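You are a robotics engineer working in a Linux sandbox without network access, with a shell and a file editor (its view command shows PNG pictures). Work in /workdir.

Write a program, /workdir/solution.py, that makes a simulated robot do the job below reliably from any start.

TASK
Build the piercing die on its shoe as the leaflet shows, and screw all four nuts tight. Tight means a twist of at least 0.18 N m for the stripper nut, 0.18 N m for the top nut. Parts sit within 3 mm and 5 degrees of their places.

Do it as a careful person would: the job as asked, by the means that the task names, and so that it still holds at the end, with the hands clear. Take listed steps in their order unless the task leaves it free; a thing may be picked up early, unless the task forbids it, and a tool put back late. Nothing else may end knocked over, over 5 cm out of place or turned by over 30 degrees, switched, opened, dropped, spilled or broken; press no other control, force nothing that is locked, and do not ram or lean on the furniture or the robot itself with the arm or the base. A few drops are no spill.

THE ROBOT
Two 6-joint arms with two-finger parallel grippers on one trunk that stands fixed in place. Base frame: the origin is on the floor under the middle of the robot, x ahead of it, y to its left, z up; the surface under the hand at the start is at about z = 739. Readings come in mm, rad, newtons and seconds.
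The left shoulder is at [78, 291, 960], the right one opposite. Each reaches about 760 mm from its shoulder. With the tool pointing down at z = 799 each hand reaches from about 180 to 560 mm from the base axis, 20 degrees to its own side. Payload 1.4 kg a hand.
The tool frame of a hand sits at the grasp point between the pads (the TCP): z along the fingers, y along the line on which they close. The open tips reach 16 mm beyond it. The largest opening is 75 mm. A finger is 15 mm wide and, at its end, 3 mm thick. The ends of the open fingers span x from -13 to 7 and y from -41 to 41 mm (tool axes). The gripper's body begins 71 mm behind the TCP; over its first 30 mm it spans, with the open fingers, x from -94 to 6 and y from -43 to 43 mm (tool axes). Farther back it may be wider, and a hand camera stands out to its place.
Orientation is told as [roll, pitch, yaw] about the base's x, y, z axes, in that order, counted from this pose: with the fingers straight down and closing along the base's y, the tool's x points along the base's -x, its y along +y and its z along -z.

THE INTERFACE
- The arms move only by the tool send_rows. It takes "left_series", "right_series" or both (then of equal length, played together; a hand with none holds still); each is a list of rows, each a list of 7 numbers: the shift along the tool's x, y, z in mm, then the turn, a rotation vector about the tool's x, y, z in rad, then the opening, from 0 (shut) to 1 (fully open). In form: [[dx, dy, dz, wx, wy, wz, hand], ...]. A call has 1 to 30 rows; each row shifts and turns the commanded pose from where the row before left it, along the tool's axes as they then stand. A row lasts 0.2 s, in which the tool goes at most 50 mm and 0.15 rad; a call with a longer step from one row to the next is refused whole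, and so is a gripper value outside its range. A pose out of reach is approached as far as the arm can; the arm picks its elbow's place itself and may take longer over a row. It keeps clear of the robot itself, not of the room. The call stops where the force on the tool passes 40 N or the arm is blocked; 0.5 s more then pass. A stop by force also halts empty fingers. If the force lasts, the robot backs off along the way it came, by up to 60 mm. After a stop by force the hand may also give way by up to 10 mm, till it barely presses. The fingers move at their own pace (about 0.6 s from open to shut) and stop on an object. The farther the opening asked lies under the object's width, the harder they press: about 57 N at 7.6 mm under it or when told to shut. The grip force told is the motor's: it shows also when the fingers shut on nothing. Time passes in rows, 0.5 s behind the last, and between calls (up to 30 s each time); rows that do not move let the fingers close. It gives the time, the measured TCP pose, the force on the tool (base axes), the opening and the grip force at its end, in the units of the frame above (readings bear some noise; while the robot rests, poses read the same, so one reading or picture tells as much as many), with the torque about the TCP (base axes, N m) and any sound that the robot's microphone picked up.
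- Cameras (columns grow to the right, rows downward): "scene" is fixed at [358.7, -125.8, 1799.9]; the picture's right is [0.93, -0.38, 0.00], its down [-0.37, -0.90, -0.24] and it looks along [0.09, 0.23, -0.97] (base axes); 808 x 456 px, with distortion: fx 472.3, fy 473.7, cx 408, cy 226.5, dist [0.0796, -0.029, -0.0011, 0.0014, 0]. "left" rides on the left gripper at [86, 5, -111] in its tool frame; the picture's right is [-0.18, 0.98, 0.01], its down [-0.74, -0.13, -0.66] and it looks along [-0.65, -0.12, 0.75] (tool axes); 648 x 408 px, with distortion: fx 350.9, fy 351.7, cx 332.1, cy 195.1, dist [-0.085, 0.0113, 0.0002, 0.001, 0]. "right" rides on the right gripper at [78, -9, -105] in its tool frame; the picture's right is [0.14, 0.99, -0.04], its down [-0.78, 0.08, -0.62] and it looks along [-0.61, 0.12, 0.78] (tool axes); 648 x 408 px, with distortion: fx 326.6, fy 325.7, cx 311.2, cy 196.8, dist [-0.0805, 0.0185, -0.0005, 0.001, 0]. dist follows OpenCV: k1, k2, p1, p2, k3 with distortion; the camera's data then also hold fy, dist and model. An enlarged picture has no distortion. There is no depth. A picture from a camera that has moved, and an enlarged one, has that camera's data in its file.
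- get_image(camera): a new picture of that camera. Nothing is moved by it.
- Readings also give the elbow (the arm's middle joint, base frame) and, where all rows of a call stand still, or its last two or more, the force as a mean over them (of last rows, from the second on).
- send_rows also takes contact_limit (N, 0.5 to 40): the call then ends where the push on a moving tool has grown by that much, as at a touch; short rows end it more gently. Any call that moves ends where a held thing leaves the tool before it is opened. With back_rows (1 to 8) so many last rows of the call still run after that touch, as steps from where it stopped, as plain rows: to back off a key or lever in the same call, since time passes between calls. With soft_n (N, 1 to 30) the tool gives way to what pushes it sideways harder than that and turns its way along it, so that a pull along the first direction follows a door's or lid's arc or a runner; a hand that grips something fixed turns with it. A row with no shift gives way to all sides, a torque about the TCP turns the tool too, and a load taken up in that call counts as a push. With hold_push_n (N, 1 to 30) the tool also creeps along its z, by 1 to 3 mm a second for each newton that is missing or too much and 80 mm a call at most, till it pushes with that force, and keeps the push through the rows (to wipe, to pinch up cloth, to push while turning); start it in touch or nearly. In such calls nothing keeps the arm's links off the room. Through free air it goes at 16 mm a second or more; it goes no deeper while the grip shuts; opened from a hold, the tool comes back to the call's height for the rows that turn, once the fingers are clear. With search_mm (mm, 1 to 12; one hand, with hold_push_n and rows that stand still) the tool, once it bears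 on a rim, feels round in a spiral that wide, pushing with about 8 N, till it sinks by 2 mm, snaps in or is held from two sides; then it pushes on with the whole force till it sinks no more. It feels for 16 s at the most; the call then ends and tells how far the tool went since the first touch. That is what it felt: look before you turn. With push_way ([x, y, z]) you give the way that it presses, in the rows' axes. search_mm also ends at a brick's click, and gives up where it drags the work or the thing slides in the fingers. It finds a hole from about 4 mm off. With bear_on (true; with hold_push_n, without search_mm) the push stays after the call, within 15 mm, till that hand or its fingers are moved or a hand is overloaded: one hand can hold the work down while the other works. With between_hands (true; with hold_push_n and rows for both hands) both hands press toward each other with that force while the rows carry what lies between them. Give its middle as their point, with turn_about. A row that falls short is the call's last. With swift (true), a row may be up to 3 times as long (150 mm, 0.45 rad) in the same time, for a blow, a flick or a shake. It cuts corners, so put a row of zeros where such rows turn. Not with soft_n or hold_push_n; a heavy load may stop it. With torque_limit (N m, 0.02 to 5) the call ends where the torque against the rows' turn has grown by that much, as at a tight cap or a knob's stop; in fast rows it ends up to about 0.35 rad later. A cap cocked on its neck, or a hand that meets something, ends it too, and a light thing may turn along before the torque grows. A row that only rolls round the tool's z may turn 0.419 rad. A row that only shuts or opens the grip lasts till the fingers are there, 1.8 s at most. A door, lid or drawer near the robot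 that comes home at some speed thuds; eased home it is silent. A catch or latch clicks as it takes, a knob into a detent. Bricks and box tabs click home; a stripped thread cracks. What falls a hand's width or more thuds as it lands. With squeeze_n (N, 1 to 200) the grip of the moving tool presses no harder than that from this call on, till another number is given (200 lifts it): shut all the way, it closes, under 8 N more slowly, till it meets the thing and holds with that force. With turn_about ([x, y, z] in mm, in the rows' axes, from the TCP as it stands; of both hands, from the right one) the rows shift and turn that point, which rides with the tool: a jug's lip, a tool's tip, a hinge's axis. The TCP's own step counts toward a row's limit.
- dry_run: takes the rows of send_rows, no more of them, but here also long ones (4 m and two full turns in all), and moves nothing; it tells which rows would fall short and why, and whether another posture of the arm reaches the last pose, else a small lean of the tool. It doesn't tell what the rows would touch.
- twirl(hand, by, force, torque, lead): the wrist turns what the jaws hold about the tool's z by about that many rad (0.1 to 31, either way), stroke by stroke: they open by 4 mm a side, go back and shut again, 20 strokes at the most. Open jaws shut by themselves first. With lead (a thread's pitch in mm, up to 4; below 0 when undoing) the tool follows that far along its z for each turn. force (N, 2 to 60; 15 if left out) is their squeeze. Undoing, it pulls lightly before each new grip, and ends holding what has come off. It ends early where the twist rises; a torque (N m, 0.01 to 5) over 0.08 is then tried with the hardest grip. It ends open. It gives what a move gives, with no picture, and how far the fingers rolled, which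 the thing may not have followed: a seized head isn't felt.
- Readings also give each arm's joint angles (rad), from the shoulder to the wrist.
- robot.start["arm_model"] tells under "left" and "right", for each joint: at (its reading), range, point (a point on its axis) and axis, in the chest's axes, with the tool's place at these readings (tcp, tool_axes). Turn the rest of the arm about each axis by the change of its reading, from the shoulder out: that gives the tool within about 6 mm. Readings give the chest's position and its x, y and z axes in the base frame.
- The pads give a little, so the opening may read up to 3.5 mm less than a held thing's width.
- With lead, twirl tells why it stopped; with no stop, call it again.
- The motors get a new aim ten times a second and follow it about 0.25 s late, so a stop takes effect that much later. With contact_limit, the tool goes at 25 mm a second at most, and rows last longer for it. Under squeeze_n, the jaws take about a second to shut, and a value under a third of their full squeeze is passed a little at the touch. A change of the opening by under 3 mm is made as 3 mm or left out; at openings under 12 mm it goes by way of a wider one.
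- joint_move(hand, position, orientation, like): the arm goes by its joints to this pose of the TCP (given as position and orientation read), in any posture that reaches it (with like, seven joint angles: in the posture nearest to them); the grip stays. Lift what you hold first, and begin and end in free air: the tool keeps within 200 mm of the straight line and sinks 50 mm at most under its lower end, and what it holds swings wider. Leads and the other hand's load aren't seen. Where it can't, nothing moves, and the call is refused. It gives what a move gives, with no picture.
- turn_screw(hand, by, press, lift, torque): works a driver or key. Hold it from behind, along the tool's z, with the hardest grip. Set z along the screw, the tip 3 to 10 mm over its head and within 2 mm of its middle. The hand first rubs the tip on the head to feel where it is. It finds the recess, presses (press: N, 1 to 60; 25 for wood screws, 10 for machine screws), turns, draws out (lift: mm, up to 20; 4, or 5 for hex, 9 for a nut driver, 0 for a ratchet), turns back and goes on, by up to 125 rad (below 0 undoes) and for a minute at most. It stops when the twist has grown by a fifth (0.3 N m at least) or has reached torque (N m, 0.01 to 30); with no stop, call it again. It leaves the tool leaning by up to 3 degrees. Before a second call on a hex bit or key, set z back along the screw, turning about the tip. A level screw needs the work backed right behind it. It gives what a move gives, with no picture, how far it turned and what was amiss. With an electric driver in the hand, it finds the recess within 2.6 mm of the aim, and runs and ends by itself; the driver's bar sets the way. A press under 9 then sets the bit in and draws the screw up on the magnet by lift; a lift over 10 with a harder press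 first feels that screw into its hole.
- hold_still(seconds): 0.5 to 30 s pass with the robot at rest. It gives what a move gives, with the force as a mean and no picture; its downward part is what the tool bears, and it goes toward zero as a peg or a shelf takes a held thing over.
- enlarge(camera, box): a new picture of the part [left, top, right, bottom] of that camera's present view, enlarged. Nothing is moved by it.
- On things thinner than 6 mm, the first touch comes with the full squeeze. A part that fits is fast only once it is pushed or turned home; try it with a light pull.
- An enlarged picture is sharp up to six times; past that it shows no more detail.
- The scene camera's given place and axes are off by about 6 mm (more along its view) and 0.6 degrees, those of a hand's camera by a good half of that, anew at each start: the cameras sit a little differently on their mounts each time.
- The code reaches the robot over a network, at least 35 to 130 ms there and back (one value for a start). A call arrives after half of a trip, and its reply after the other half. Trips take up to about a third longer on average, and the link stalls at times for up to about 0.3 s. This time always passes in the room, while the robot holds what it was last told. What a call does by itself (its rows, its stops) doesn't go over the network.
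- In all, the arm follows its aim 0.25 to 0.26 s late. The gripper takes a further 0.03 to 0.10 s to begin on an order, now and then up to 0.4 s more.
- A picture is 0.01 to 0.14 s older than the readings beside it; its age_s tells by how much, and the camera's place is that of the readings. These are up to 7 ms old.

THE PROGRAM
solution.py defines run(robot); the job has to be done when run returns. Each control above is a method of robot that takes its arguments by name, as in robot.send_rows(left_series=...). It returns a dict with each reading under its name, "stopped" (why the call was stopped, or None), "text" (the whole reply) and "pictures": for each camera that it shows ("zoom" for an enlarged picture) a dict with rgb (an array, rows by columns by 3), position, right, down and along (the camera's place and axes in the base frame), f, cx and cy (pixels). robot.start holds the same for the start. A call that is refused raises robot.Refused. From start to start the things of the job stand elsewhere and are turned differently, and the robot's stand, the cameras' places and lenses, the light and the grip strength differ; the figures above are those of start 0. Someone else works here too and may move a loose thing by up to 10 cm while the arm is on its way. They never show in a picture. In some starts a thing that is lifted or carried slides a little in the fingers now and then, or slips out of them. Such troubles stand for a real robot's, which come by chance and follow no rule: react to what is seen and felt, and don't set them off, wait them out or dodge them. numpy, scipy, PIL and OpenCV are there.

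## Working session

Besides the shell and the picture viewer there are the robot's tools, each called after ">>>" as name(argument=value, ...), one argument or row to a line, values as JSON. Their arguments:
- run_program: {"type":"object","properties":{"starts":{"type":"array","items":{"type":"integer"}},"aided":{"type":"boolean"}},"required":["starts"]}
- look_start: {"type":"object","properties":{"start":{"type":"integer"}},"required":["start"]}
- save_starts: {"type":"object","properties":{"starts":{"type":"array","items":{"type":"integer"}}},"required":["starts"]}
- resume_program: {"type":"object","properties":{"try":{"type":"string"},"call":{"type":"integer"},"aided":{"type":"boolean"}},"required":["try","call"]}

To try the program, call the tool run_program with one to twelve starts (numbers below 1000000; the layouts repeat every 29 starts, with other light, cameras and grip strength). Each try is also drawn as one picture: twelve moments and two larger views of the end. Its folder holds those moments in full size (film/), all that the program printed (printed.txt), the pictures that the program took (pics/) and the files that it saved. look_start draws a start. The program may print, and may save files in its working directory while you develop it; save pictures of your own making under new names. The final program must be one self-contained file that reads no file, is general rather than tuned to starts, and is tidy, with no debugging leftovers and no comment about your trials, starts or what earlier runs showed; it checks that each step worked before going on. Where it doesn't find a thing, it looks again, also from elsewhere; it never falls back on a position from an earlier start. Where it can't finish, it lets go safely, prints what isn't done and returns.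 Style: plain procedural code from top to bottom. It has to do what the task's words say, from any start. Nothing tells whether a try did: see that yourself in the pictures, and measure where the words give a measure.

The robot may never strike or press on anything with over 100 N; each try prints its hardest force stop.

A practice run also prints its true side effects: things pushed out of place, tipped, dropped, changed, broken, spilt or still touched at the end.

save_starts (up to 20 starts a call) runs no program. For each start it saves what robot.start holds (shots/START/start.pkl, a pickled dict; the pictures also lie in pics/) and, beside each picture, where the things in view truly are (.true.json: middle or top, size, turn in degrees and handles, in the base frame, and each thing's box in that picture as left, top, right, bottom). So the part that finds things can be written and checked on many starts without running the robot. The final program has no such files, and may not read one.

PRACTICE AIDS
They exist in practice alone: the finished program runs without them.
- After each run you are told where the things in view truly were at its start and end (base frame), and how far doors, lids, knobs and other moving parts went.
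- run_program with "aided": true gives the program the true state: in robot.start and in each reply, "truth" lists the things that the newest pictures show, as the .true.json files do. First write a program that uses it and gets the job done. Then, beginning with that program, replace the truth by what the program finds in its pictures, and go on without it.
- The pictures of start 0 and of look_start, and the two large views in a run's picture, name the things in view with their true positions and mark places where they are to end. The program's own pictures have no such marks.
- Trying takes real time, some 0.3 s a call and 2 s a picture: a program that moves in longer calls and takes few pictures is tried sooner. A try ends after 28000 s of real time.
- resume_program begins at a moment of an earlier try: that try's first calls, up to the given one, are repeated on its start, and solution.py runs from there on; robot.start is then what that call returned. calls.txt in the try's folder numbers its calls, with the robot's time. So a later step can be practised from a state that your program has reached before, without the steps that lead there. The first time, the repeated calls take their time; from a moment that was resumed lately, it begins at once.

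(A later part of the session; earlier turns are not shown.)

```bash
cd /workdir && cat src/30_arm.py src/60_plan.py
```

```text
# -------------------------------------------------------------------- arms
# Joints: swing, shoulder, elbow (0 when straight), wrist pitch, wrist sway, wrist roll.
# The readings come from the motors; arm.offset is what the true joints have more than they.

SHOULDERS = {'left': np.array([60., 300., 960.]), 'right': np.array([60., -300., 960.])}
SHOULDER_OFFSET, UPPER_ARM, FOREARM, WRIST_LINK, ELBOW_BEND = 20., 264., 252.3, 73.8, .2399
WRIST_IN_TOOL = np.array([-44., 0., -166.4])
LOWEST = np.array([-2.5, -1.5, .25, -1.52, -1.5, -2.04])
HIGHEST = np.array([2.5, 2.0, 2.75, 1.52, 1.5, 2.04])
JOINT_LAG = np.array([.0012, .0035, .001, .007, .008, .0095])
FULL_OPENING = 75.
TIP = np.array([1., 0., 16.])


def joints_of(hand, poses):
    """Inverse kinematics, also of stacked poses; out of reach the elbow comes out as 0."""
    x, y, z, place = (poses[..., :3, i] for i in range(4))
    wrist = place + WRIST_IN_TOOL[0] * x + WRIST_IN_TOOL[2] * z - SHOULDERS[hand]
    swing = np.arctan2(wrist[..., 1], wrist[..., 0])
    cos, sin = np.cos(swing), np.sin(swing)
    x_side, y_side, z_side = (axis[..., 1] * cos - axis[..., 0] * sin for axis in (x, y, z))
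    pitch = np.arctan2(z[..., 0] * cos + z[..., 1] * sin, z[..., 2]) % (2 * np.pi)
    out = np.hypot(wrist[..., 0], wrist[..., 1]) - SHOULDER_OFFSET - WRIST_LINK * np.sin(pitch)
    high = wrist[..., 2] - WRIST_LINK * np.cos(pitch)
    elbow = np.arccos(np.clip((out ** 2 + high ** 2 - UPPER_ARM ** 2 - FOREARM ** 2) / (2 * UPPER_ARM * FOREARM), -1, 1))
    shoulder = np.arctan2(out, high) - np.arctan2(FOREARM * np.sin(elbow), UPPER_ARM + FOREARM * np.cos(elbow))
    return np.stack([swing, shoulder, elbow, pitch - shoulder - elbow - ELBOW_BEND,
                     np.arcsin(np.clip(z_side, -1, 1)), np.arctan2(-x_side, y_side)], -1)


def kinematics(hand, joints):
    """The tool's pose at these joint angles, and its Jacobian."""
    swing, shoulder, elbow, bend, sway, roll = joints
    ahead, side = np.array([np.cos(swing), np.sin(swing), 0]), np.array([-np.sin(swing), np.cos(swing), 0])
    points = [SHOULDERS[hand], SHOULDERS[hand] + SHOULDER_OFFSET * ahead]
    for link, angle in ((UPPER_ARM, shoulder), (FOREARM, shoulder + elbow), (WRIST_LINK, shoulder + elbow + ELBOW_BEND + bend)):
        along = np.sin(angle) * ahead + np.cos(angle) * UP
        points.append(points[-1] + link * along)
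    across = np.cos(angle) * ahead - np.sin(angle) * UP
    z = np.cos(sway) * along + np.sin(sway) * side
    level = np.cos(sway) * side - np.sin(sway) * along
    axes = np.array([np.cos(roll) * across - np.sin(roll) * level, np.cos(roll) * level + np.sin(roll) * across, z]).T
    pose = frame(points[-1] - axes @ WRIST_IN_TOOL, axes)
    hinges = np.array([UP, side, side, side, -across, -z])
    return pose, np.hstack([np.cross(hinges, pose[:3, 3] - np.array(points + points[-1:])), hinges]).T


def joint_range(arm):
    """The true joint angles within which both they and the readings keep to the limits."""
    return LOWEST + np.maximum(arm.offset, 0), HIGHEST + np.minimum(arm.offset, 0)


def joint_margin(arm, poses):
    """How far the joint nearest to its limit is from it; for the elbow, 150 mm of reach count as 1."""
    joints, (low, high) = joints_of(arm.hand, poses), joint_range(arm)
    return np.minimum(np.minimum(joints - low, high - joints).min(-1), .43 * (joints[..., 2] ** 2 - low[2] ** 2))


def motor_pose(arm, pose):
    return kinematics(arm.hand, joints_of(arm.hand, pose) - arm.offset)[0]


def true_pose(arm, reading):
    return kinematics(arm.hand, joints_of(arm.hand, reading) + arm.offset)[0]


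def take_readings(reply):
    for hand, arm in arms.items():
        roll, pitch, yaw = reply[hand + '_orientation']
        axes = rotation([0, 0, yaw]) @ rotation([0, pitch, 0]) @ rotation([roll, 0, 0]) @ np.diag([-1., 1., -1.])
        arm.reading = frame(reply[hand + '_position'], axes)
        arm.pose = true_pose(arm, arm.reading)
        arm.opening = reply[hand + '_opening']
        arm.force = np.array(reply.get(hand + '_mean force', reply[hand + '_contact_force']))
        arm.torque = np.array(reply[hand + '_ft_torque'])
        if arm.held:
            arm.held.pose = arm.pose @ arm.hold


def row_to(arm, command):
    """The row that takes the robot's commanded pose to this one, in the tenths of a mm that it counts in."""
    step = inverse(arm.command) @ command
    row = np.r_[step[:3, 3].round(1), rotation_vector(step).round(5), arm.grip / FULL_OPENING]
    arm.command = arm.command @ frame(row[:3], rotation(row[3:6]))
    return row.tolist()


def play(arm, poses, rest=1, **limits):
    """Sends a row for each of these true poses, leading each joint by its friction, and then rows of rest."""
    joints = joints_of(arm.hand, arm.reading)
    rows = []
    for pose in poses:
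        wanted = joints_of(arm.hand, pose) - arm.offset
        wanted += JOINT_LAG * np.clip((wanted - joints) / .001, -1, 1)
        joints = np.clip(joints, wanted - JOINT_LAG, wanted + JOINT_LAG)
        start = arm.command
        move = difference(start, kinematics(arm.hand, wanted)[0])
        count = 1 + int(max(length(move[:3]) / 49, length(move[3:]) / .149) / (3 if limits.get('swift') else 1))
        rows += [row_to(arm, stepped(start, move * (i + 1) / count)) for i in range(count)]
        arm.aim = pose
    rows += [row_to(arm, arm.command)] * rest
    for first in range(0, len(rows), 30):
        reply = world.robot.send_rows(**{arm.hand + '_series': rows[first:first + 30]}, **limits)
        take_readings(reply)
        if reply['stopped'] or any('out of reach' in key for key in reply):
            arm.command, arm.aim = arm.reading, arm.pose
            break
    if arm.held and (arm.opening < .5 * arm.width or 'left the tool' in str(reply['stopped'])):
        thing, arm.held = arm.held, None
        raise Missing(thing)
    return reply


def gentle(count):
    """Shares of a way, row by row, with a gentle start and end."""
    speeds = np.minimum(1, .4 * np.minimum(np.arange(count) + 1, count - np.arange(count)))
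    return np.cumsum(speeds) / speeds.sum()


def paced(path, step, turn):
    """Poses along a path of poses, at most a step and a turn apart."""
    moves = np.array([difference(a, b) for a, b in zip(path, path[1:])])
    marks = np.r_[0, np.cumsum(np.maximum(length(moves[:, :3]) / step, length(moves[:, 3:]) / turn) + 1e-9)]
    places = np.interp(gentle(int(np.ceil(marks[-1] + min(marks[-1], 1.5)))) * marks[-1], marks, np.arange(len(path)))
    legs = np.minimum(places.astype(int), len(moves) - 1)
    return [stepped(path[leg], moves[leg] * (place - leg)) for leg, place in zip(legs, places)]


def glide(arm, goal, step=15., rest=1, **limits):
    """Moves the aim in a straight line."""
    return play(arm, paced([arm.aim, goal], step, .13), rest, **limits)


def set_grip(arm, opening, rest=3, **limits):
    arm.grip = float(np.clip(opening, 0, FULL_OPENING))
    play(arm, [], rest, **limits)


def within_reach(arm, pose):
    """The pose, pitched forward and drawn in as far as the joints ask for."""
    ahead = unit((pose[:3, 3] - SHOULDERS[arm.hand]) * [1, 1, 0])
    low, high = joint_range(arm)
    for _ in range(60):
        joints = joints_of(arm.hand, pose)
        if joints[2] > low[2] and joints[3] < high[3]:
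            break
        pose = shifted(turned(pose, .015 * np.cross(ahead, UP)), -.5 * ahead)
    return kinematics(arm.hand, np.clip(joints, low, high))[0]


def travel(arm, goal):
    """Moves to a goal over everything that stands on the bench. Where the free hand ends off it, its command has drifted."""
    goal, arm.watching = within_reach(arm, goal), False
    for _ in range(4):
        play(arm, paced(free_path(arm, goal), 20 if arm.held else 40, .13))
        drift, miss = difference(arm.aim, arm.pose), difference(goal, arm.pose)
        if length(arm.force) < 15:
            arm.command = stepped(arm.command, drift * max(.3, 1 - 5 / (length(drift[:3]) + 120 * length(drift[3:]) + .1)))
        if length(miss[:3]) < 14 and length(miss[3:]) < .1:
            return
        arm.aim = arm.pose
    raise Unfinished('the %s arm is held up on its way' % arm.hand)


def joint_line(arm, ends, step):
    """The poses that the tool passes when all joints turn evenly from one end to the other."""
    first, last = joints_of(arm.hand, np.array(ends))
    return np.array([kinematics(arm.hand, joints)[0] for joints in np.linspace(first, last, 3 + int(abs(last - first).max() / step))])


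def free_path(arm, goal):
    """Poses on the way to a goal. A part is carried only as high as the things under it ask for, so that it cannot fall far."""
    ends, balls, things = np.array([within_reach(arm, arm.aim), goal]), body_points(arm), obstacles(arm.held)
    line = joint_line(arm, ends, .04)
    raised = lambda index, height: within_reach(arm, shifted(line[index], (height - line[index, 2, 3]) * UP))
    away = length(line[:, None, :3, 3] - ends[:, :3, 3]) + 60 * length(line[:, None, :3, 1] - ends[:, :3, 1])
    margins = np.minimum((np.maximum(clearance(ends, balls, things) - 1, 6) + .5 * away).min(1), 20 if arm.held else 28)
    heights, low = np.maximum(line[:, 2, 3], ends[:, 2, 3].min()), np.arange(len(line))
    while len(low) and heights.max() < world.table + 330:
        lack = margins[low] - clearance(np.array([raised(index, heights[index]) for index in low]), balls, things)
        low = low[lack > 0]
        heights[low] += np.maximum(lack[lack > 0], 6)
    marks = np.r_[0, np.cumsum(length(np.diff(line[:, :2, 3], axis=0)))]
    heights = (heights - bool(arm.held) * np.maximum(abs(marks[:, None] - marks) - 15, 0)).max(1)
    up, down = ([raised(index, height) for height in np.arange(line[index, 2, 3], heights[index], 20)] for index in (0, -1))
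    return [arm.aim] + up + [raised(*entry) for entry in enumerate(heights)] + down[::-1]


# -------------------------------------------------------------- collisions

# Sections of a finger: z, x of its front edge, thickness; its back is flat.
FINGER = np.array([[16, -4, 3.4], [6, -13, 5.2], [-11, -26, 8.2], [-54, -52, 25.5], [-71, -60, 25.5]])
FINGER_BACK = 6.5
TRUNK = np.array([slab(320, 900, 0, 800, 860)] + [rod(x, y, 115, 0, 995) for x, y, _ in SHOULDERS.values()])


def hand_points(arm, opening, grain=3.):
    """Balls (x, y, z, radius) that cover the hand, in the tool's frame."""
    balls = []
    for z in np.r_[np.arange(16, -20, -.8 * grain), np.arange(-20, -70, -2 * grain)]:
        front, thick = (np.interp(-z, -FINGER[:, 0], FINGER[:, i]) for i in (1, 2))
        corners = np.array([(front, 0), (front, thick), (FINGER_BACK, thick), (FINGER_BACK, 0)])
        rim = [point for a, b in zip(corners, corners[1:])
               for point in np.linspace(a, b, 1 + int(length(b - a) / grain / (1.4 if z > -20 else 3)), endpoint=False)]
        balls += [(x, side * (opening / 2 + y), z, 0) for x, y in rim + [corners[-1]] for side in (1, -1)]
    balls += [(x, y, -76, 13) for x in (-80, -55, -30, -5) for y in (-36, -18, 0, 18, 36)]
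    balls += [(-44, y, -112, 12) for y in (-90, -70, 70, 90)]
    eye = arm.mount[:3, 3] - 10 * arm.mount[:3, 2]
    balls += [(*eye, 25), (45, 0, -122, 18), (-44, 0, -120, 52), (*WRIST_IN_TOOL, 50)]
    return np.array(balls, float)


def body_points(arm):
    """Balls that cover the hand and what it holds."""
    balls = hand_points(arm, max(arm.opening, arm.grip), 8)
    if arm.held:
        long, wide, _, _, top = solids_of(arm.held)[0, 2:7]
        faces = [(x, y, z) for x in np.linspace(-long, long, 7) for y in (-wide, 0, wide) for z in (0, top / 2, top)]
        balls = np.vstack([balls, np.c_[carry(arm.hold, faces), np.zeros(len(faces))]])
    return balls


def cover_of(thing):
    """A level pose and solids in its frame that cover a thing."""
    if lean_of(thing.pose) < .2:
        return level(thing.pose), solids_of(thing)
    pose = upright(middle_of(thing), yaw_of(thing.pose))
    long, wide, top = carry(inverse(pose), box_corners(thing)).max(0)
    return pose, np.array([slab(2 * long, 2 * wide, 0, 0, top)])


def beside(points, solid):
    """How far points lie outside a solid's outline."""
    x, y, long, wide, radius = solid[:5]
    past = abs(points[..., :2] - [x, y]) - [long - radius, wide - radius]
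    return length(np.maximum(past, 0)) + np.minimum(past.max(-1), 0) - radius


def clearance(poses, balls, things, bench=True):
    """Least distance of the balls, at each of the tool's poses, from the trunk, the things and all that is under them."""
    points = (balls[:, :3] @ poses[:, :3, :3].transpose(0, 2, 1) + poses[:, None, :3, 3]).astype(np.float32)
    radii = np.broadcast_to(balls[:, 3], points.shape[:2])
    room = points[..., 2] - world.table - radii if bench else np.full(radii.shape, 30.)
    for pose, solids in [(frame(), TRUNK)] + [cover_of(thing) for thing in things]:
        near = points[..., 2] - radii < pose[2, 3] + solids[:, 6].max() + 30
        extent = abs(pose[:2, :2]) @ (abs(solids[:, :2]) + solids[:, 2:4]).max(0)
        for axis in (0, 1):
            near &= abs(points[..., axis] - pose[axis, 3]) - radii < extent[axis] + 30
        if near.any():
            local = carry(inverse(pose), points[near])
            gap = room[near]
            for solid in solids:
                flat, high = beside(local, solid), local[:, 2] - solid[6]
                outside = np.hypot(np.maximum(flat, 0), np.maximum(high, 0))
                gap = np.minimum(gap, outside + np.minimum(np.maximum(flat, high), 0) - radii[near])
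            room[near] = gap
    return room.min(1)


def trunk_room(arm, poses, opening):
    """How far the hand is from the trunk at each pose; the robot's own guard takes the fingers for wide open."""
    return clearance(poses, hand_points(arm, max(opening, 55), 8), [], bench=False)


def arm_gap(poses):
    """How far apart the two arms are as seen from above, with their tools at these poses (by hand)."""
    discs = []
    for hand, pose in poses.items():
        balls = hand_points(arms[hand], FULL_OPENING, 30)
        forearm = np.linspace(carry(pose, WRIST_IN_TOOL), SHOULDERS[hand], 8)
        discs.append(np.vstack([np.c_[carry(pose, balls[:, :3])[:, :2], balls[:, 3]], np.c_[forearm[:, :2], np.full(8, 55)]]))
    return (length(discs[0][:, None, :2] - discs[1][:, :2]) - discs[0][:, None, 2] - discs[1][:, 2]).min()

# ---------------------------------------------------------- choosing grasps

TILTS = np.radians(np.arange(-45, 61, 5))
YAWS = np.radians(np.arange(0, 360, 10))
HALF_TURN = upright((0, 0, 0), np.pi)


def grasp_frames(grip):
    """The tool's poses in a part's frame for one of its grips, by yaw and tilt."""
    x, y, height, _, closing = grip
    yaws = YAWS if closing is None else [closing, closing + np.pi]
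    tilted = np.array([frame(axes=tool_axes(0, tilt)) @ frame(-TIP - [6 * np.sin(tilt), 0, 0]) for tilt in TILTS])
    return np.array([upright(np.array([x, y, height]) * world.scale, yaw) for yaw in yaws])[:, None] @ tilted


def lies_on_die(thing):
    return beside(carry(inverse(world.shoe.pose), middle_of(thing)), solids_of(world.shoe)[0]) < 5


def off_bench(points):
    """How far points lie outside the stretch of bench on which the parts were laid out."""
    return (points @ PRISM_FACES[:16].T - world.bench).max(-1)


def pose_costs(arm, poses, opening, rise, things):
    """How awkward each pose is, and the same one higher by rise; infinite where it cannot be taken."""
    margin = np.minimum(joint_margin(arm, poses), joint_margin(arm, shifted(poses, rise * UP)))
    room, far_room, overhang = np.zeros((3, *margin.shape))
    balls = hand_points(arm, opening)
    body, fingers = balls[balls[:, 3] > 0], balls[balls[:, 3] == 0]
    usable = (margin > .015) & (poses[..., 2, :3] @ TIP + poses[..., 2, 3] > world.table - .5)
    far_room[usable] = clearance(poses[usable], body, things)
    usable = far_room > 0
    room[usable] = clearance(shifted(poses[usable], 3 * UP), fingers, things, bench=False)
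    points = body[:, :3] @ poses[usable][:, :3, :3].transpose(0, 2, 1) + poses[usable][:, None, :3, 3]
    overhang[usable] = ((off_bench(points) + body[:, 3] - .6 * (points[..., 2] - world.table)) * (points[..., 0] > 300)).max(1)
    costs = 6 * np.exp(-margin / .07) + 10 * np.exp(-room / 2.5) + 6 * np.exp(-far_room / 6) + np.clip(overhang / 15 - 3, 0, 4)
    costs[usable] += np.maximum(25 - trunk_room(arm, poses[usable], opening), 0)
    return np.where(room > .5, costs + world.variety * world.chance.random(costs.shape), np.inf)


def shade_costs(arm, poses, place):
    """How badly the trunk hides a place from the hand's camera, at each pose."""
    eyes = (poses @ arm.mount)[..., :3, 3]
    depth = sum(hidden(eyes.reshape(-1, 3), place, [solid_hull(TRUNK[0], grow)]) for grow in (-8, 0, 8, 16))
    return 3 * depth.reshape(eyes.shape[:-1]) ** 2


def taking_costs(arm, poses, opening, rise, thing):
    return pose_costs(arm, poses, opening, rise, world.things) + shade_costs(arm, shifted(poses, 25 * UP), middle_of(thing))


def blind_costs(arm, poses, place, things):
    """How badly other things hide a place from the hand's camera, at each pose."""
    sights = unit((poses @ arm.mount)[..., :3, 3] - place).reshape(-1, 3)
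    lines = np.array([frame(place, np.outer(sight, UP)) for sight in sights])
    room = clearance(lines, np.outer(np.arange(16, 90, 3), [0, 0, 1, 0]), things, bench=False)
    return np.clip(1.5 - room / 2, 0, 3).reshape(poses.shape[:-2])


def clockwise_room(costs):
    """How far the hand can turn clockwise from each yaw."""
    free = np.array([np.roll(costs < 9, count, 0) for count in range(len(YAWS))])
    return np.cumprod(free, 0)[1:].sum(0) * YAWS[1]


def lift_for(thing):
    """How far a part is drawn straight up when it is taken."""
    return 37 if thing.kind in ('guide pillar', 'headed punch') else 15


def best_grasp(thing, goal, rise, fetching=False):
    """The hand and grasp with which a thing is best taken to a goal and lowered onto it by rise, or None."""
    best = None
    form = thing.shape
    for rank, grip in enumerate(form.grips + form.handles * fetching):
        frames = grasp_frames(grip)
        width = grip[3] * world.scale
        opening = min(FULL_OPENING, width + 18)
        for arm in arms.values():
            taking = taking_costs(arm, thing.pose @ frames, opening, lift_for(thing), thing) + min(rank, 1)
            taking += 6 * (TILTS - .1) ** 2 + world.variety * world.chance.random()
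            if not fetching:
                steepness = unit((frames[0] @ arm.mount)[:, :3, 3])[:, 2]       # a flat view does not show the fit well
                taking += np.where(TILTS > -.2, np.exp((.55 - steepness) / .075), np.inf)
            for end in [] if np.isinf(taking).all() else [goal] if form.circular else [goal, goal @ HALF_TURN]:
                giving = pose_costs(arm, end @ frames, width + 3, rise, obstacles(thing))
                if not fetching:
                    giving += blind_costs(arm, shifted(end @ frames, (rise - 12) * UP), end[:3, 3] + (rise - 12) * UP, obstacles(thing))
                if thing.kind.endswith('nut') and not fetching:
                    sweep = clockwise_room(giving)
                    giving = np.where(sweep > 1, giving + 8 * np.exp(-sweep), np.inf)
                total = giving + (taking.min(0) if form.circular else taking)
                give, tilt = np.unravel_index(total.argmin(), total.shape)
                hold = frames[taking[:, tilt].argmin() if form.circular else give, tilt]
                if total.min() < (best.cost if best else np.inf):
                    best = Record(cost=total.min(), arm=arm, thing=thing, frame=hold, width=width, opening=opening,
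                                  goal=end @ frames[give, tilt] @ inverse(hold))
    return best


def best_strokes(nut):
    """The hand, its pose from the nut's foot and the sweep with which a nut is best turned."""
    grip = nut.shape.grips[0]
    frames = grasp_frames(grip)
    plans = []
    for arm in arms.values():
        costs = pose_costs(arm, shifted(frames, nut.pose[:3, 3] - 6 * UP), grip[3] * world.scale + 9, 22, obstacles(nut))
        sweeps = clockwise_room(costs)
        worth = sweeps - 3 * (TILTS - .15) ** 2
        best = np.unravel_index(worth.argmax(), worth.shape)
        plans.append(Record(worth=worth[best], arm=arm, frame=frames[best], sweep=sweeps[best]))
    return max(plans, key=lambda plan: plan.worth)


def best_lookout(arm, worker, place):
    """A pose from which a free hand sees a place across the working hand's line of sight, well clear of that arm; or None."""
    stations = np.array([(tilt, height) for tilt in (.3, .45, .6, .75) for height in (110, 150, 190, 230)])
    poses = np.array([upright(place, yaw) for yaw in YAWS])[:, None] @ [viewpoint(arm, np.zeros(3), 0, *station) for station in stations]
    turns = abs(wrapped(YAWS - yaw_of(worker.pose)))
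    costs = pose_costs(arm, poses, FULL_OPENING, 0, world.things) + 5 * (turns[:, None] - 1.4) ** 2 + 8 * (stations[:, 0] - .7) ** 2
    costs += length(poses[..., :3, 3] - place) / 80 + np.maximum(220 - poses[..., 0, 3], 0) / 20
    for index in np.argsort(costs, None)[:np.isfinite(costs).sum()]:
        pose = poses.reshape(-1, 4, 4)[index]
        if all(arm_gap({arm.hand: passed, worker.hand: worker.pose}) > 45 for passed in joint_line(arm, [pose, arm.aim], .2)):
            return pose


def free_spots(thing, radius=0.):
    """Upright poses on the bench at which a thing, or a disc of that radius, keeps clear of all others, and their room."""
    long, wide, corner = np.maximum(solids_of(thing)[0, 2:5], radius)
    places = np.array([(x, y, world.table) for x in range(280, 560, 20) for y in range(-340, 350, 20)])
    places = places[off_bench(places) < 10 - long / 3]
    poses = np.array([upright(place, yaw) for place in places for yaw in YAWS[:1 if thing.shape.circular or radius else 18:3]])
    rim = np.vstack([outline(0, 0, long * part, wide * part, corner * part, 0, 8)[0] for part in (1, .5)])
    room = clearance(poses, np.c_[rim, np.zeros(len(rim))], obstacles(thing), bench=False)
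    return poses[room > 8], room[room > 8]


def best_spot(arm):
    """Where the held part is best put down."""
    spots, room = free_spots(arm.held)
    turns = np.array([upright((0, 0, 0), yaw) for yaw in YAWS[::6 if arm.held.shape.circular else 18]])
    poses = spots[:, None] @ turns
    costs = pose_costs(arm, poses @ inverse(arm.hold), arm.width + 18, 15, obstacles(arm.held))
    costs += ((length(spots[:, :2, 3] - [370, 0]) - 6 * room) / 50)[:, None]
    if np.isinf(costs).all():
        raise Unfinished('there is no room to put the %s down' % arm.held.kind)
    return poses[np.unravel_index(costs.argmin(), costs.shape)]


def best_relay(thing, goal, rise):
    """A grasp that takes a thing to a free spot from which it can be taken to its goal, or None."""
    spots, room = free_spots(thing)
    costs = length(spots[:, :2, 3] - [370, 0]) - 6 * room + 40 * abs(spots[:, 1, 0])
    start, best = thing.pose, None
    for _ in range(25):
        if not np.isfinite(costs).any() or best and best.cost < 14:
            break
        spot = spots[costs.argmin()]
        costs[(length(spots[:, :2, 3] - spot[:2, 3]) < 50) & (spots[:, 0, 0] == spot[0, 0])] = np.inf
        first = best_grasp(thing, spot, 15, True)
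        thing.pose = spot
        second = first and best_grasp(thing, goal, rise)
        thing.pose = start
        if second and (not best or first.cost + second.cost < best.cost):
            first.cost += second.cost
            best = first
    return best


def best_tumble(thing, goal, rise):
    """A grasp that gives a fallen part a quarter turn toward upright, or else takes it to where that can be done; or None.
    A part that dangles would not stand on the bench, so that grasp takes it straight to its goal.
    """
    waist, width = np.array(thing.shape.waist) * world.scale
    tall, upside_down, straight = thing.shape.top > 30, lean_of(thing.pose) > 2.4, thing.shape.dangles
    opening = min(FULL_OPENING, width + 18)
    point = carry(thing.pose, waist * UP)
    height = point[2] - box_corners(thing)[:, 2].min()
    frames = shifted(grasp_frames((0, 0, 0, 0, 0))[0], -min(width / 3, height - 2.5) * UP)
    yaws = YAWS if upside_down else yaw_of(thing.pose) + np.array([0, np.pi])
    takes = np.array([upright(point, yaw) for yaw in yaws])[:, None] @ frames
    spots = np.array([spot @ upright((0, 0, 0), yaw) for spot in free_spots(thing, 15 + waist / 2)[0][::3] for yaw in YAWS[::3]])
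    ends = np.array([upright(goal[:3, 3] + 8 * UP, yaw) for yaw in YAWS]) if straight else spots
    gives = shifted(ends[:, None] @ frames, (max(waist, width / 2 * upside_down) + 3) * UP)
    moves = shifted(spots[:, None] @ frames, (height + 3) * UP)
    leans = np.arctan2(thing.pose[0, 2] * np.cos(yaws) + thing.pose[1, 2] * np.sin(yaws), thing.pose[2, 2])
    left = abs(abs(wrapped(leans[:, None, None] + TILTS[:, None] - TILTS)) - upside_down * np.pi / 2)
    left = np.where(left < (.05 if tall else .28 if upside_down else .45), 12 * left + 16 * np.maximum(TILTS[:, None], 0) ** 2, np.inf)
    if straight:
        left += np.where(TILTS > 0, 30 * TILTS, np.inf)
    giving, moving = ([pose_costs(arm, poses, opening, way, obstacles(thing)) + length(poses[..., :2, 3] - [400, 0]) / 100
                       for arm in arms.values()] for poses, way in ((gives, rise if straight else 15), (moves, 15)))
    later = np.min([(there[:, :, None] + after.min(0) + left[:, None]).min((2, 3)) for there, after in zip(moving, giving)], 0)
    later = np.minimum(later, np.roll(later[::-1].reshape(len(yaws), -1, 12), 6, 2).reshape(later.shape))       # or from its other end
    plans = []
    for arm, there, after in zip(arms.values(), moving, giving):
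        taking = taking_costs(arm, takes, opening, 15, thing)
        total = taking[:, :, None] + after.min(0) + left
        yaw, first, last = np.unravel_index(total.argmin(), total.shape)
        plans.append((total.min(), arm, takes[yaw, first], gives[after[:, last].argmin(), last], straight))
        total = taking[:, None] + there + later[:, :, None] + 6 * TILTS ** 2 + 5
        yaw, spot, tilt = np.unravel_index(total.argmin(), total.shape)
        plans.append((total.min(), arm, takes[yaw, tilt], moves[spot, tilt], False))
    cost, arm, take, give, final = min(plans, key=lambda plan: plan[0])
    if np.isfinite(cost):
        end = give @ inverse(take) @ thing.pose
        return Record(cost=cost, arm=arm, thing=thing, frame=inverse(thing.pose) @ take, width=width, opening=opening, final=final,
                      start=thing.pose, goal=upright(goal[:3, 3], yaw_of(end)) if final else end)


def best_righting(thing, goal, rise):
    """The best tumble for a fallen part, or None. A plain part may be stood on either end."""
    tumbles = []
    for _ in range(1 + thing.shape.plain if thing.shape.waist else 0):
        thing.pose = turned(thing.pose, np.pi * thing.shape.plain * UP, middle_of(thing))
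        tumbles.append(best_tumble(thing, goal, rise))
    best = min(filter(None, tumbles), key=lambda tumble: tumble.cost, default=None)
    if best:
        thing.pose = best.start
    return best
```

```bash
cd /workdir && cat src/55_survey.py
```

```text
# ---------------------------------------------------------- finding things

PLAN_GRAIN = 1.25


def plan_of(view):
    """The view's edges as seen from straight above, as if all lay on the bench, and the plan's corner."""
    if 'plan' not in view.levels:
        eye = view.pose[:3, 3]
        coarse = 4 * PLAN_GRAIN
        grid = lambda xs, ys: np.stack(np.broadcast_arrays(xs[None, :], ys[:, None], world.table), -1)
        xs, ys = np.arange(100, 900, coarse), np.arange(-700, 700, coarse)
        points = grid(xs, ys)
        seen = length(points - eye) < 2 * (eye[2] - world.table)
        seen[seen] = in_sight(view, points[seen])
        seen[:8, :8] |= not seen.any()
        column, row, width, height = cv2.boundingRect(seen.astype(np.uint8))
        seen = np.kron(cv2.erode(seen.astype(np.uint8), None)[row:row + height, column:column + width], np.ones((4, 4), np.float32))
        corner = np.array([xs[column], ys[row]]) - 1.5 * PLAN_GRAIN
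        points = grid(*(start + PLAN_GRAIN * np.arange(4 * count) for start, count in zip(corner, (width, height))))
        blur = int(np.clip(.6 * PLAN_GRAIN * view.lens[0, 0] / (eye[2] - world.table), 1, 4))
        image = sample(smoothed(view, blur), pixels(view.lens, carry(inverse(view.pose), points)))
        view.levels['plan'] = edge_field(image) * seen[..., None], corner
    return view.levels['plan']


def resting(form, lean):
    """The pose of a shape that stands (0), lies (a quarter turn) or is upside down (a half) on level 0."""
    pose = frame(axes=rotation([0, lean, 0])) @ frame(-form.top * world.scale / 2 * UP)
    return shifted(pose, (form.solids[:, 2].max() * abs(np.sin(lean)) + form.top / 2 * abs(np.cos(lean))) * world.scale * UP)


def peaks(scores, count, apart):
    """Rows and columns of the highest scores that lie some cells apart."""
    found = []
    while len(found) < count and scores.max() > .1:
        row, column = np.unravel_index(scores.argmax(), scores.shape)
        cv2.circle(scores, (int(column), int(row)), apart, 0, -1)
        found.append((row, column))
    return found


def match_face(view, form, lean, level, count):
    """The poses on a level at which the outline of a shape's upper face matches a view best."""
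    field, corner = plan_of(view)
    eye, rest = view.pose[:3, 3], resting(form, lean)
    points, ways = model_edges(form, carry(inverse(rest), 1e4 * UP), .5)
    points, ways = carry(rest, points * world.scale), ways @ rest[:3, :3].T
    face = abs(ways[:, 2]) < .8
    height = np.median(points[face, 2])
    face &= abs(points[:, 2] - height) < 3.5
    zoom = (eye[2] - world.table) / (eye[2] - level - height)
    grain = max(PLAN_GRAIN, zoom * length(points[face, :2]).max() / 20)
    field = cv2.resize(field, None, fx=PLAN_GRAIN / grain, fy=PLAN_GRAIN / grain, interpolation=cv2.INTER_AREA)
    field = np.pad(cv2.GaussianBlur(field, (0, 0), .7), ((21, 21), (21, 21), (0, 0)))
    yaws = [0.] if form.circular and abs(np.sin(lean)) < .1 else np.arange(56 if lean else 28) * np.pi / 28
    scores = []
    for yaw in yaws:
        axes = rotation(yaw * UP)[:2].T
        columns, rows = np.round(points[face] @ axes * zoom / grain + 21).astype(int).T
        template = np.zeros((43, 43, 2), np.float32)
        np.add.at(template, (rows, columns), -doubled(ways[face] @ axes) / face.sum())
        scores.append(cv2.matchTemplate(field, template, cv2.TM_CCORR))
    turns, poses = np.argmax(scores, 0), []
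    for row, column in peaks(np.max(scores, 0) * grain / PLAN_GRAIN, count, 8):
        place = corner + (np.array([column, row]) + .5) * grain - PLAN_GRAIN / 2
        poses.append(upright(np.r_[eye[:2] + (place - eye[:2]) / zoom, level], yaws[turns[row, column]]) @ rest)
    return poses


def match_post(view, form, level, count):
    """The poses on a level at which a tall round shape matches a view best, sought on rings round the camera."""
    field, corner = plan_of(view)
    field = cv2.GaussianBlur(field, (0, 0), 1.2)
    eye = view.pose[:3, 3]
    turns = np.exp(1j * (np.arctan2(view.pose[1, 2], view.pose[0, 2]) + np.arange(-2, 2, .008))).astype(np.complex64)
    radii = np.arange(0, 1.5 * (eye[2] - level), 2.5)
    flat = lambda points: (points[:, 0] + 1j * points[:, 1]) * (eye[2] - world.table) / (eye[2] - points[:, 2])
    scores = []
    for ring, radius in enumerate(radii):
        if ring % 10 == 0:
            points, ways = model_edges(form, np.array([-radius - 12, 0, eye[2] - level]) / world.scale, 6)
        at = points * world.scale + [radius, 0, level]
        places = (np.outer(flat(at), turns) + complex(*(eye[:2] - corner))) / PLAN_GRAIN
        edges = sample(field, np.dstack([places.real, places.imag])).view(np.complex64)[..., 0]
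        scores.append(-(np.exp(-2j * np.angle(flat(at + .01 * ways) - flat(at))) @ edges / turns ** 2).real / len(at))
    places = [radii[row] * turns[column] for row, column in peaks(np.array(scores), count, 7)]
    return [frame([eye[0] + place.real, eye[1] + place.imag, level]) for place in places]


def right_tint(view, thing):
    """Whether a thing is as much redder than green, and greener than blue, as its material."""
    colours = colours_of(view, thing)
    if colours is None:
        return False
    red, green, blue = (colours / view.grey).T
    tint = np.median(np.array([red - green, green - blue]) / (red + green + blue + 20), 1)
    low, high = TINTS[thing.shape.material]
    return np.all((low <= tint) & (tint <= high))


def appraise(view, edges, thing, sway):
    """Fits a proposed thing to a view, and notes how well it agrees (worth) and how large it seems (size)."""
    thing.worth, thing.size = 0, 1
    if not right_tint(view, thing):
        return
    if max(thing.shape.radius, thing.shape.top) > 30:
        thing.pose = at_height(search_picture(edges, thing, 16, grain=1.5), view, thing.pose[2, 3])
    spread, reaches = ([10, 10, 10], (7, 5, 3, 2)) if thing.shape.material == 'red' else ([4, 4, 30 * sway], (4, 2, 1))
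    fit = fit_thing([edges], thing, spread + [sway, sway, .06], reaches)
    if fit.share > .5 and fit.count > 40:
        thing.pose, thing.worth = at_height(fit.pose, view, thing.pose[2, 3]), (fit.share - .45) ** 2 * fit.count
        if thing.shape.material == 'brass':
            free = fit_thing([edges], thing, [30, 30, 30, .01, .01, .02], (1.5, 1))
            thing.size = length(fit.pose[:3, 3] - view.pose[:3, 3]) / length(free.pose[:3, 3] - view.pose[:3, 3])


def at_height(pose, view, height):
    """The pose moved to a height along a view's line of sight."""
    sight = pose[:3, 3] - view.pose[:3, 3]
    return shifted(pose, sight * (height - pose[2, 3]) / sight[2])


def proposals(view, kind, rests, sway=.01):
    """Things of a kind that a view may show in any of the rests (lean and height)."""
    form, found = SHAPES[kind], []
    edges = prepared(view, kind, 1.2 * (view.pose[2, 3] - world.table))
    for lean, height in rests:
        if height + form.top > view.pose[2, 3] - 40:
            continue
        post = form.top > 3 * form.radius and not lean
        for pose in match_post(edges, form, height, 4) if post else match_face(edges, form, lean, height, 8):
            found.append(new_thing(kind, pose))
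            appraise(view, edges, found[-1], sway)
    return [thing for thing in found if thing.worth > .3]


def merged(found):
    """The things of the right size that the proposals amount to, the surest first."""
    things = []
    for thing in sorted(found, key=lambda thing: -thing.worth):
        for other in things:
            shift = middle_of(thing) - middle_of(other)
            if length(shift) < 15 and abs(shift[2]) < 5 and abs(lean_of(thing.pose) - lean_of(other.pose)) < .5:
                other.worth += thing.worth
                other.pose = shifted(other.pose, shift * thing.worth / other.worth)
                other.size += (thing.size - other.size) * thing.worth / other.worth
                break
        else:
            things.append(Record(**vars(thing)))
    return sorted((thing for thing in things if .93 < thing.size < 1.04), key=lambda thing: -thing.worth)


def view_over(place, height=165., tilt=0., arm=None, turn=0.):
    """Takes a hand to where its camera sees a place, with about that tilt and turned by about that much either way."""
    arm = arm or min(arms.values(), key=lambda arm: length(place - SHOULDERS[arm.hand]))
    poses = np.array([upright(place, yaw) for yaw in YAWS])[:, None] @ [viewpoint(arm, np.zeros(3), 0, tilt, height) for tilt in TILTS]
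    ahead = .5 * bearing(arm, place) if place[0] > 330 else -1.3 * np.sign(SHOULDERS[arm.hand][1])
    turns = abs(wrapped(YAWS - (yaw_of(arm.pose) if turn else ahead)))
    costs = pose_costs(arm, poses, 0, 0, obstacles(arm.held)) + shade_costs(arm, poses, place)
    costs += 8 * (turns[:, None] - turn) ** 2 + 15 * (TILTS - tilt) ** 2
    park(other_arm(arm))
    if np.isinf(costs).all():
        goal = viewpoint(arm, place, bearing(arm, place), .8, height + 40)
    else:
        goal = poses[np.unravel_index(costs.argmin(), costs.shape)]
    arm.grip = 0.
    travel(arm, goal)
    return arm


def views_over(places, height=165., arm=None):
    """Whole views of places, one after the other. In the corners next to the robot the hand looks both ways."""
    for place in places:
        for turn in (0, 2.5) if place[0] <= 330 and abs(place[1]) > 200 else (0,):
            with suppress(Unfinished):
                yield place, whole_view(view_over(place, height, 0, arm, turn))


def bench_places(shift):
    xs = np.arange(260, 600, 100) + shift
    return [np.array([x, y + shift, world.table]) for row, y in enumerate(range(-400, 401, 160)) for x in xs[::(-1) ** row]]


def places_round(place):
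    """Where to look for something that was at a place: there, round it, and then all over the bench."""
    near = [place] + [place + 130 * way for way in PRISM_FACES[:16:3]]
    return [np.r_[np.clip(spot[:2], [230, -520], [680, 520]), world.table] for spot in near] + bench_places(0)


def move_die(base, pose):
    shoe = pose @ inverse(base.seat)
    for thing in fitted():
        thing.pose = shoe @ thing.seat


def standing(base):
    """The pose of a part of the die, made level and brought near to the height that it has while the die is on the bench."""
    error = base.pose[2, 3] - world.table - base.seat[2, 3]
    return shifted(level(base.pose), (np.clip(error, -7, 7) - error) * UP)


def match_die(view, base):
    """Seeks the die in a view by the part that the next one goes on; tells whether it is there."""
    start, fits = standing(base), []
    for error in (-.06, 0, .06):
        for pose in match_face(view, base.shape, 0, start[2, 3] + error * (view.pose[2, 3] - start[2, 3]), 3):
            move_die(base, upright(pose[:3, 3], yaw_of(start) + wrapped(yaw_of(pose) - yaw_of(start), np.pi)))
            fits.append(fit_thing([view], base, [20, 20, 20, .05, .05, .06], (8, 4, 2, 1)))
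    best = max((fit for fit in fits if fit.count > 100), key=lambda fit: (fit.share - .5) * fit.count, default=None)
    seen = best is not None and best.share > .56
    move_die(base, level(at_height(best.pose, view, start[2, 3])) if seen else start)
    return seen


def find_die(base, arm=None):
    if not any(match_die(view, base) for _, view in views_over(places_round(base.pose[:3, 3]), 200, arm)):
        raise Unfinished('the %s is not to be seen' % base.kind)


def shoe_in_scene():
    """Seeks the shoe with the scene camera; tells whether it shows."""
    scene = make_view(world.robot.start['pictures']['scene'])
    places = pixels(scene.lens, carry(inverse(scene.pose), [(x, y, world.table) for x in (200, 680) for y in (-280, 300)]))
    box = np.clip(np.r_[places.min(0), places.max(0)], 0, scene.rgb.shape[1::-1] * 2).astype(int)
    return match_die(make_view(world.robot.enlarge(camera='scene', box=box.tolist())['pictures']['zoom']), world.shoe)


def get_bearings():
    """Finds the shoe and calibrates both arms on it, anew if it has been moved meanwhile."""
    for attempt in range(3):
        for arm in arms.values():
            park(arm)
        if attempt == 2 or not shoe_in_scene():
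            find_die(world.shoe)
        before, world.sightings = world.shoe.pose, []
        if all(calibrate(arm) for arm in arms.values()):
            measured, world.shoe.pose = world.shoe.pose, before
            if attempt == 2 or not shoe_in_scene() or length(difference(before, world.shoe.pose)[:2]) < 8:
                world.shoe.pose = measured
                return
    raise Unfinished('the cameras on the hands do not make out the shoe')


def lacking(kind):
    return next(len(step.places) for step in STEPS if step.kind == kind) - len(loose(kind) + fitted(kind))


def level_under(place):
    """The height of the highest known thing at a place, else that of the bench."""
    covers = [cover_of(thing) for thing in world.things]
    return max([world.table] + [pose[2, 3] + solids[0, 6] for pose, solids in covers if beside(carry(inverse(pose), place), solids[0]) < 2])


def take_note(kind, thing):
    """Enters a thing in the list; a rack is entered together with the parts in it, the stripper plate with its stand."""
    if kind in RACKS:
        world.things += [new_thing(kind, thing.pose @ frame([x, 0, PERCHES[kind] * world.scale])) for x in solids_of(thing)[1:3, 0]]
        thing = new_thing('rack', thing.pose)
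    elif kind in PERCHES:
        world.things.append(new_thing('stand', shifted(thing.pose, (world.table - thing.pose[2, 3]) * UP)))
    world.things.append(thing)


def survey():
    """Finds the parts in views of the whole bench. Of things that look alike, those of the right size count."""
    found = {step.kind: [] for step in STEPS}
    for shift in (0, 55):
        world.things = [world.shoe]
        for _, view in views_over(bench_places(shift)):
            for kind in found:
                perch = 0 if kind in RACKS else PERCHES.get(kind, 0)
                found[kind] += proposals(view, RACKS.get(kind, kind), [(0, world.table + perch * world.scale)])
        entries = [(kind, thing) for kind in found for thing in merged(found[kind])]
        for kind, thing in sorted(entries, key=lambda entry: max(entry[1].size - .98, 0) / .012 - np.log(entry[1].worth)):
            thing.pose = level(thing.pose)
            if thing.worth > 8 and all(level_under(thing.pose[:3, 3] + 7 * way) == world.table for way in PRISM_FACES[::4]):
                if lacking(kind):
                    take_note(kind, thing)
                elif kind.endswith('nut'):
                    thing.kind = 'stranger'
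                    world.things.append(thing)
        if not any(lacking(step.kind) for step in STEPS):
            break
    places = [thing.pose[:3, 3] for thing in world.things if thing.kind != 'stranger']
    world.bench = (places @ PRISM_FACES[:16].T).max(0)


def off_colour(view):
    """How much, from 0 to 1, each pixel's colour differs from the bench's; shadows don't count."""
    if 'off' not in view.levels:
        hues = np.log(smoothed(view, 2) + 6)
        hues -= hues.mean(2, keepdims=True)
        bench = np.array([(x, y, world.table) for x in range(200, 720, 8) for y in range(-560, 560, 8)])
        bench = bench[in_sight(view, bench, world.things) & (off_bench(bench) < 40)]
        usual = np.median(sample(hues, pixels(view.lens, carry(inverse(view.pose), bench))[None])[0], 0) if len(bench) else hues
        view.levels['off'] = np.clip((length(hues - usual) - .03) / .07, 0, 1)
    return view.levels['off']


def match_patch(view, thing, reach, turns):
    """Shifts and turns a thing on the bench till it covers a patch of another colour best; gives how well, up to 1."""
    eye, middle = view.pose[:3, 3], middle_of(thing)
    zoom = (eye[2] - world.table) / (eye[2] - middle[2])
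    half = int(zoom * (thing.shape.top / 2 + 2 * thing.shape.radius) + 6 + reach)
    grid = eye + zoom * (middle - eye) + np.mgrid[-half:half + 1, -half:half + 1, :1].reshape(3, -1).T
    grid, seen = grid.reshape(2 * half + 1, -1, 3), in_sight(view, grid).reshape(2 * half + 1, -1)
    field = (sample(off_colour(view), pixels(view.lens, carry(inverse(view.pose), grid))) - .4) * seen
    grid, best = grid[reach:-reach, reach:-reach], -1
    for yaws in (turns, (-.1, -.05, .05, .1), (-.02, .02)):
        for pose in [turned(thing.pose, yaw * UP, middle_of(thing)) for yaw in yaws]:
            back = inverse(pose)
            inside = hidden(carry(back, grid).reshape(-1, 3), carry(back, eye), [solid_hull(solid, 0) for solid in solids_of(thing)])
            inside = inside.reshape(grid.shape[:2]).astype(np.float32)
            ring = cv2.dilate(inside, np.ones((7, 7))) - inside
            scores = cv2.matchTemplate(field, inside / (inside.sum() + 1) - ring / (ring.sum() + 1), cv2.TM_CCORR)
            if scores.max() > best:
                shift = np.array(np.unravel_index(scores.argmax(), scores.shape)) - reach
                best, thing.pose = scores.max(), shifted(pose, np.r_[shift / zoom, 0])
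    return best


def fallen(view, kind):
    """Things of a kind that may lie on their side on the bench, where a view shows unknown patches of about their size."""
    form, eye, found = SHAPES[kind], view.pose[:3, 3], []
    _, _, patches, centres = cv2.connectedComponentsWithStats((off_colour(view) > .6).astype(np.uint8))
    for area, centre in zip(patches[1:, 4], centres[1:]):
        thing = new_thing(kind, resting(form, np.pi / 2))
        ray = view.pose[:3, :3] @ inverse(view.lens) @ np.r_[centre, 1]
        depth = (world.table + middle_of(thing)[2] - eye[2]) / min(ray[2], -.01)
        middle, size = eye + depth * ray, area * (depth / view.lens[0, 0]) ** 2 / (2 * form.radius * form.top)
        if ray[2] < -.5 and .2 < size < 2 and off_bench(middle) < 60 and in_sight(view, middle[None], world.things)[0]:
            thing.pose = shifted(thing.pose, middle - middle_of(thing))
            thing.worth, thing.size = 60 * (match_patch(view, thing, 10, np.arange(24) * np.pi / 12) - .4), 1
            if thing.worth > 0 and right_tint(view, thing):
                found.append(right_way_round(view, thing))
    return found


def right_way_round(view, thing):
    """Settles what a fallen part's patch leaves open: a punch's head is its dark end, and a short part shows its turn by its edges."""
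    ways = [new_thing(thing.kind, turned(thing.pose, yaw * UP, middle_of(thing))) for yaw in YAWS[::3]]
    if thing.kind in RACKS:
        ends = carry(inverse(view.pose), [carry(way.pose, .95 * thing.shape.top * world.scale * UP) for way in ways[::6]])
        thing.pose = ways[6 * sample(smoothed(view, 4), pixels(view.lens, ends)[None])[0].sum(1).argmin()].pose
        return thing
    edges = prepared(view, thing.kind, length(middle_of(thing) - view.pose[:3, 3]))
    for way in ways:
        appraise(view, edges, way, .01)
    thing.worth /= 10
    return max(ways + [thing], key=lambda way: way.worth)


def lying_about(view, kind, place, lost, sway):
    """Things of a kind, not known yet, that a view shows in any rest on the bench or on the things near a place."""
    form = SHAPES[kind]
    leans = np.array([0, 1, 2])[:3 if kind.endswith('nut') else 2 if form.waist and kind not in RACKS else 1] * np.pi / 2
    perch = world.table + PERCHES.get(kind, 0) * world.scale
    heights = {level_under(place + [x, y, 0]) for x in range(-60, 61, 15) for y in range(-60, 61, 15)} | {world.table, perch}
    heights = {round((height - world.table) / 6): height for height in sorted(heights, reverse=True)}.values()
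    found, things = proposals(view, kind, [(lean, height) for lean in leans for height in heights], sway), []
    for thing in merged(found + fallen(view, kind) if form.waist else found):
        middle, foot = middle_of(thing), box_corners(thing)[:, 2].min()
        perched = kind in PERCHES and lean_of(thing.pose) < .2 and abs(foot - perch) < 4
        supported = abs(foot - level_under(middle)) < 6 + 20 * sway or perched and (not lost or length(middle - middle_of(lost)) < 130)
        hidden_part = len(visible_edges(view, thing, thing.pose, world.things, 3)[0]) < .4 * len(visible_edges(view, thing, thing.pose, [], 3)[0])
        if supported and not hidden_part and all(length(middle - middle_of(other)) > 18 for other in world.things if other.shape is form):
            things.append(thing)
    return things


def settled(thing):
    """The thing, set exactly on the face on which it nearly rests."""
    rest = upright((0, 0, 0), yaw_of(thing.pose)) @ resting(thing.shape, round(2 * lean_of(thing.pose) / np.pi) * np.pi / 2)
    turn = difference(thing.pose, rest)[3:]
    if length(turn) < .1:
        thing.pose = turned(thing.pose, turn, middle_of(thing))
    return thing


def seek(kind, lost):
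    """Looks for a part, first where it was lost, and makes sure of it by a close look from another side."""
    best = Record(worth=0)
    for place, view in views_over(places_round(middle_of(lost or world.shoe))):
        with suppress(Unfinished):
            for guess in lying_about(view, kind, place, lost, .01)[:2]:
                middle = middle_of(guess)
                arm = view_over(middle, 60 + top_of(guess) - middle[2], .3, turn=.7)
                for thing in lying_about(look(arm, box_corners(guess, 25)), kind, middle, lost, .1)[:1]:
                    if thing.worth > best.worth and length(middle_of(thing) - middle) < 20:
                        best = thing
                if best.worth > 4:
                    break
        if best.worth > 4:
            break
    if best.worth < 1.5:
        raise Unfinished('a %s is not to be found' % kind)
    world.things.append(settled(best))
```

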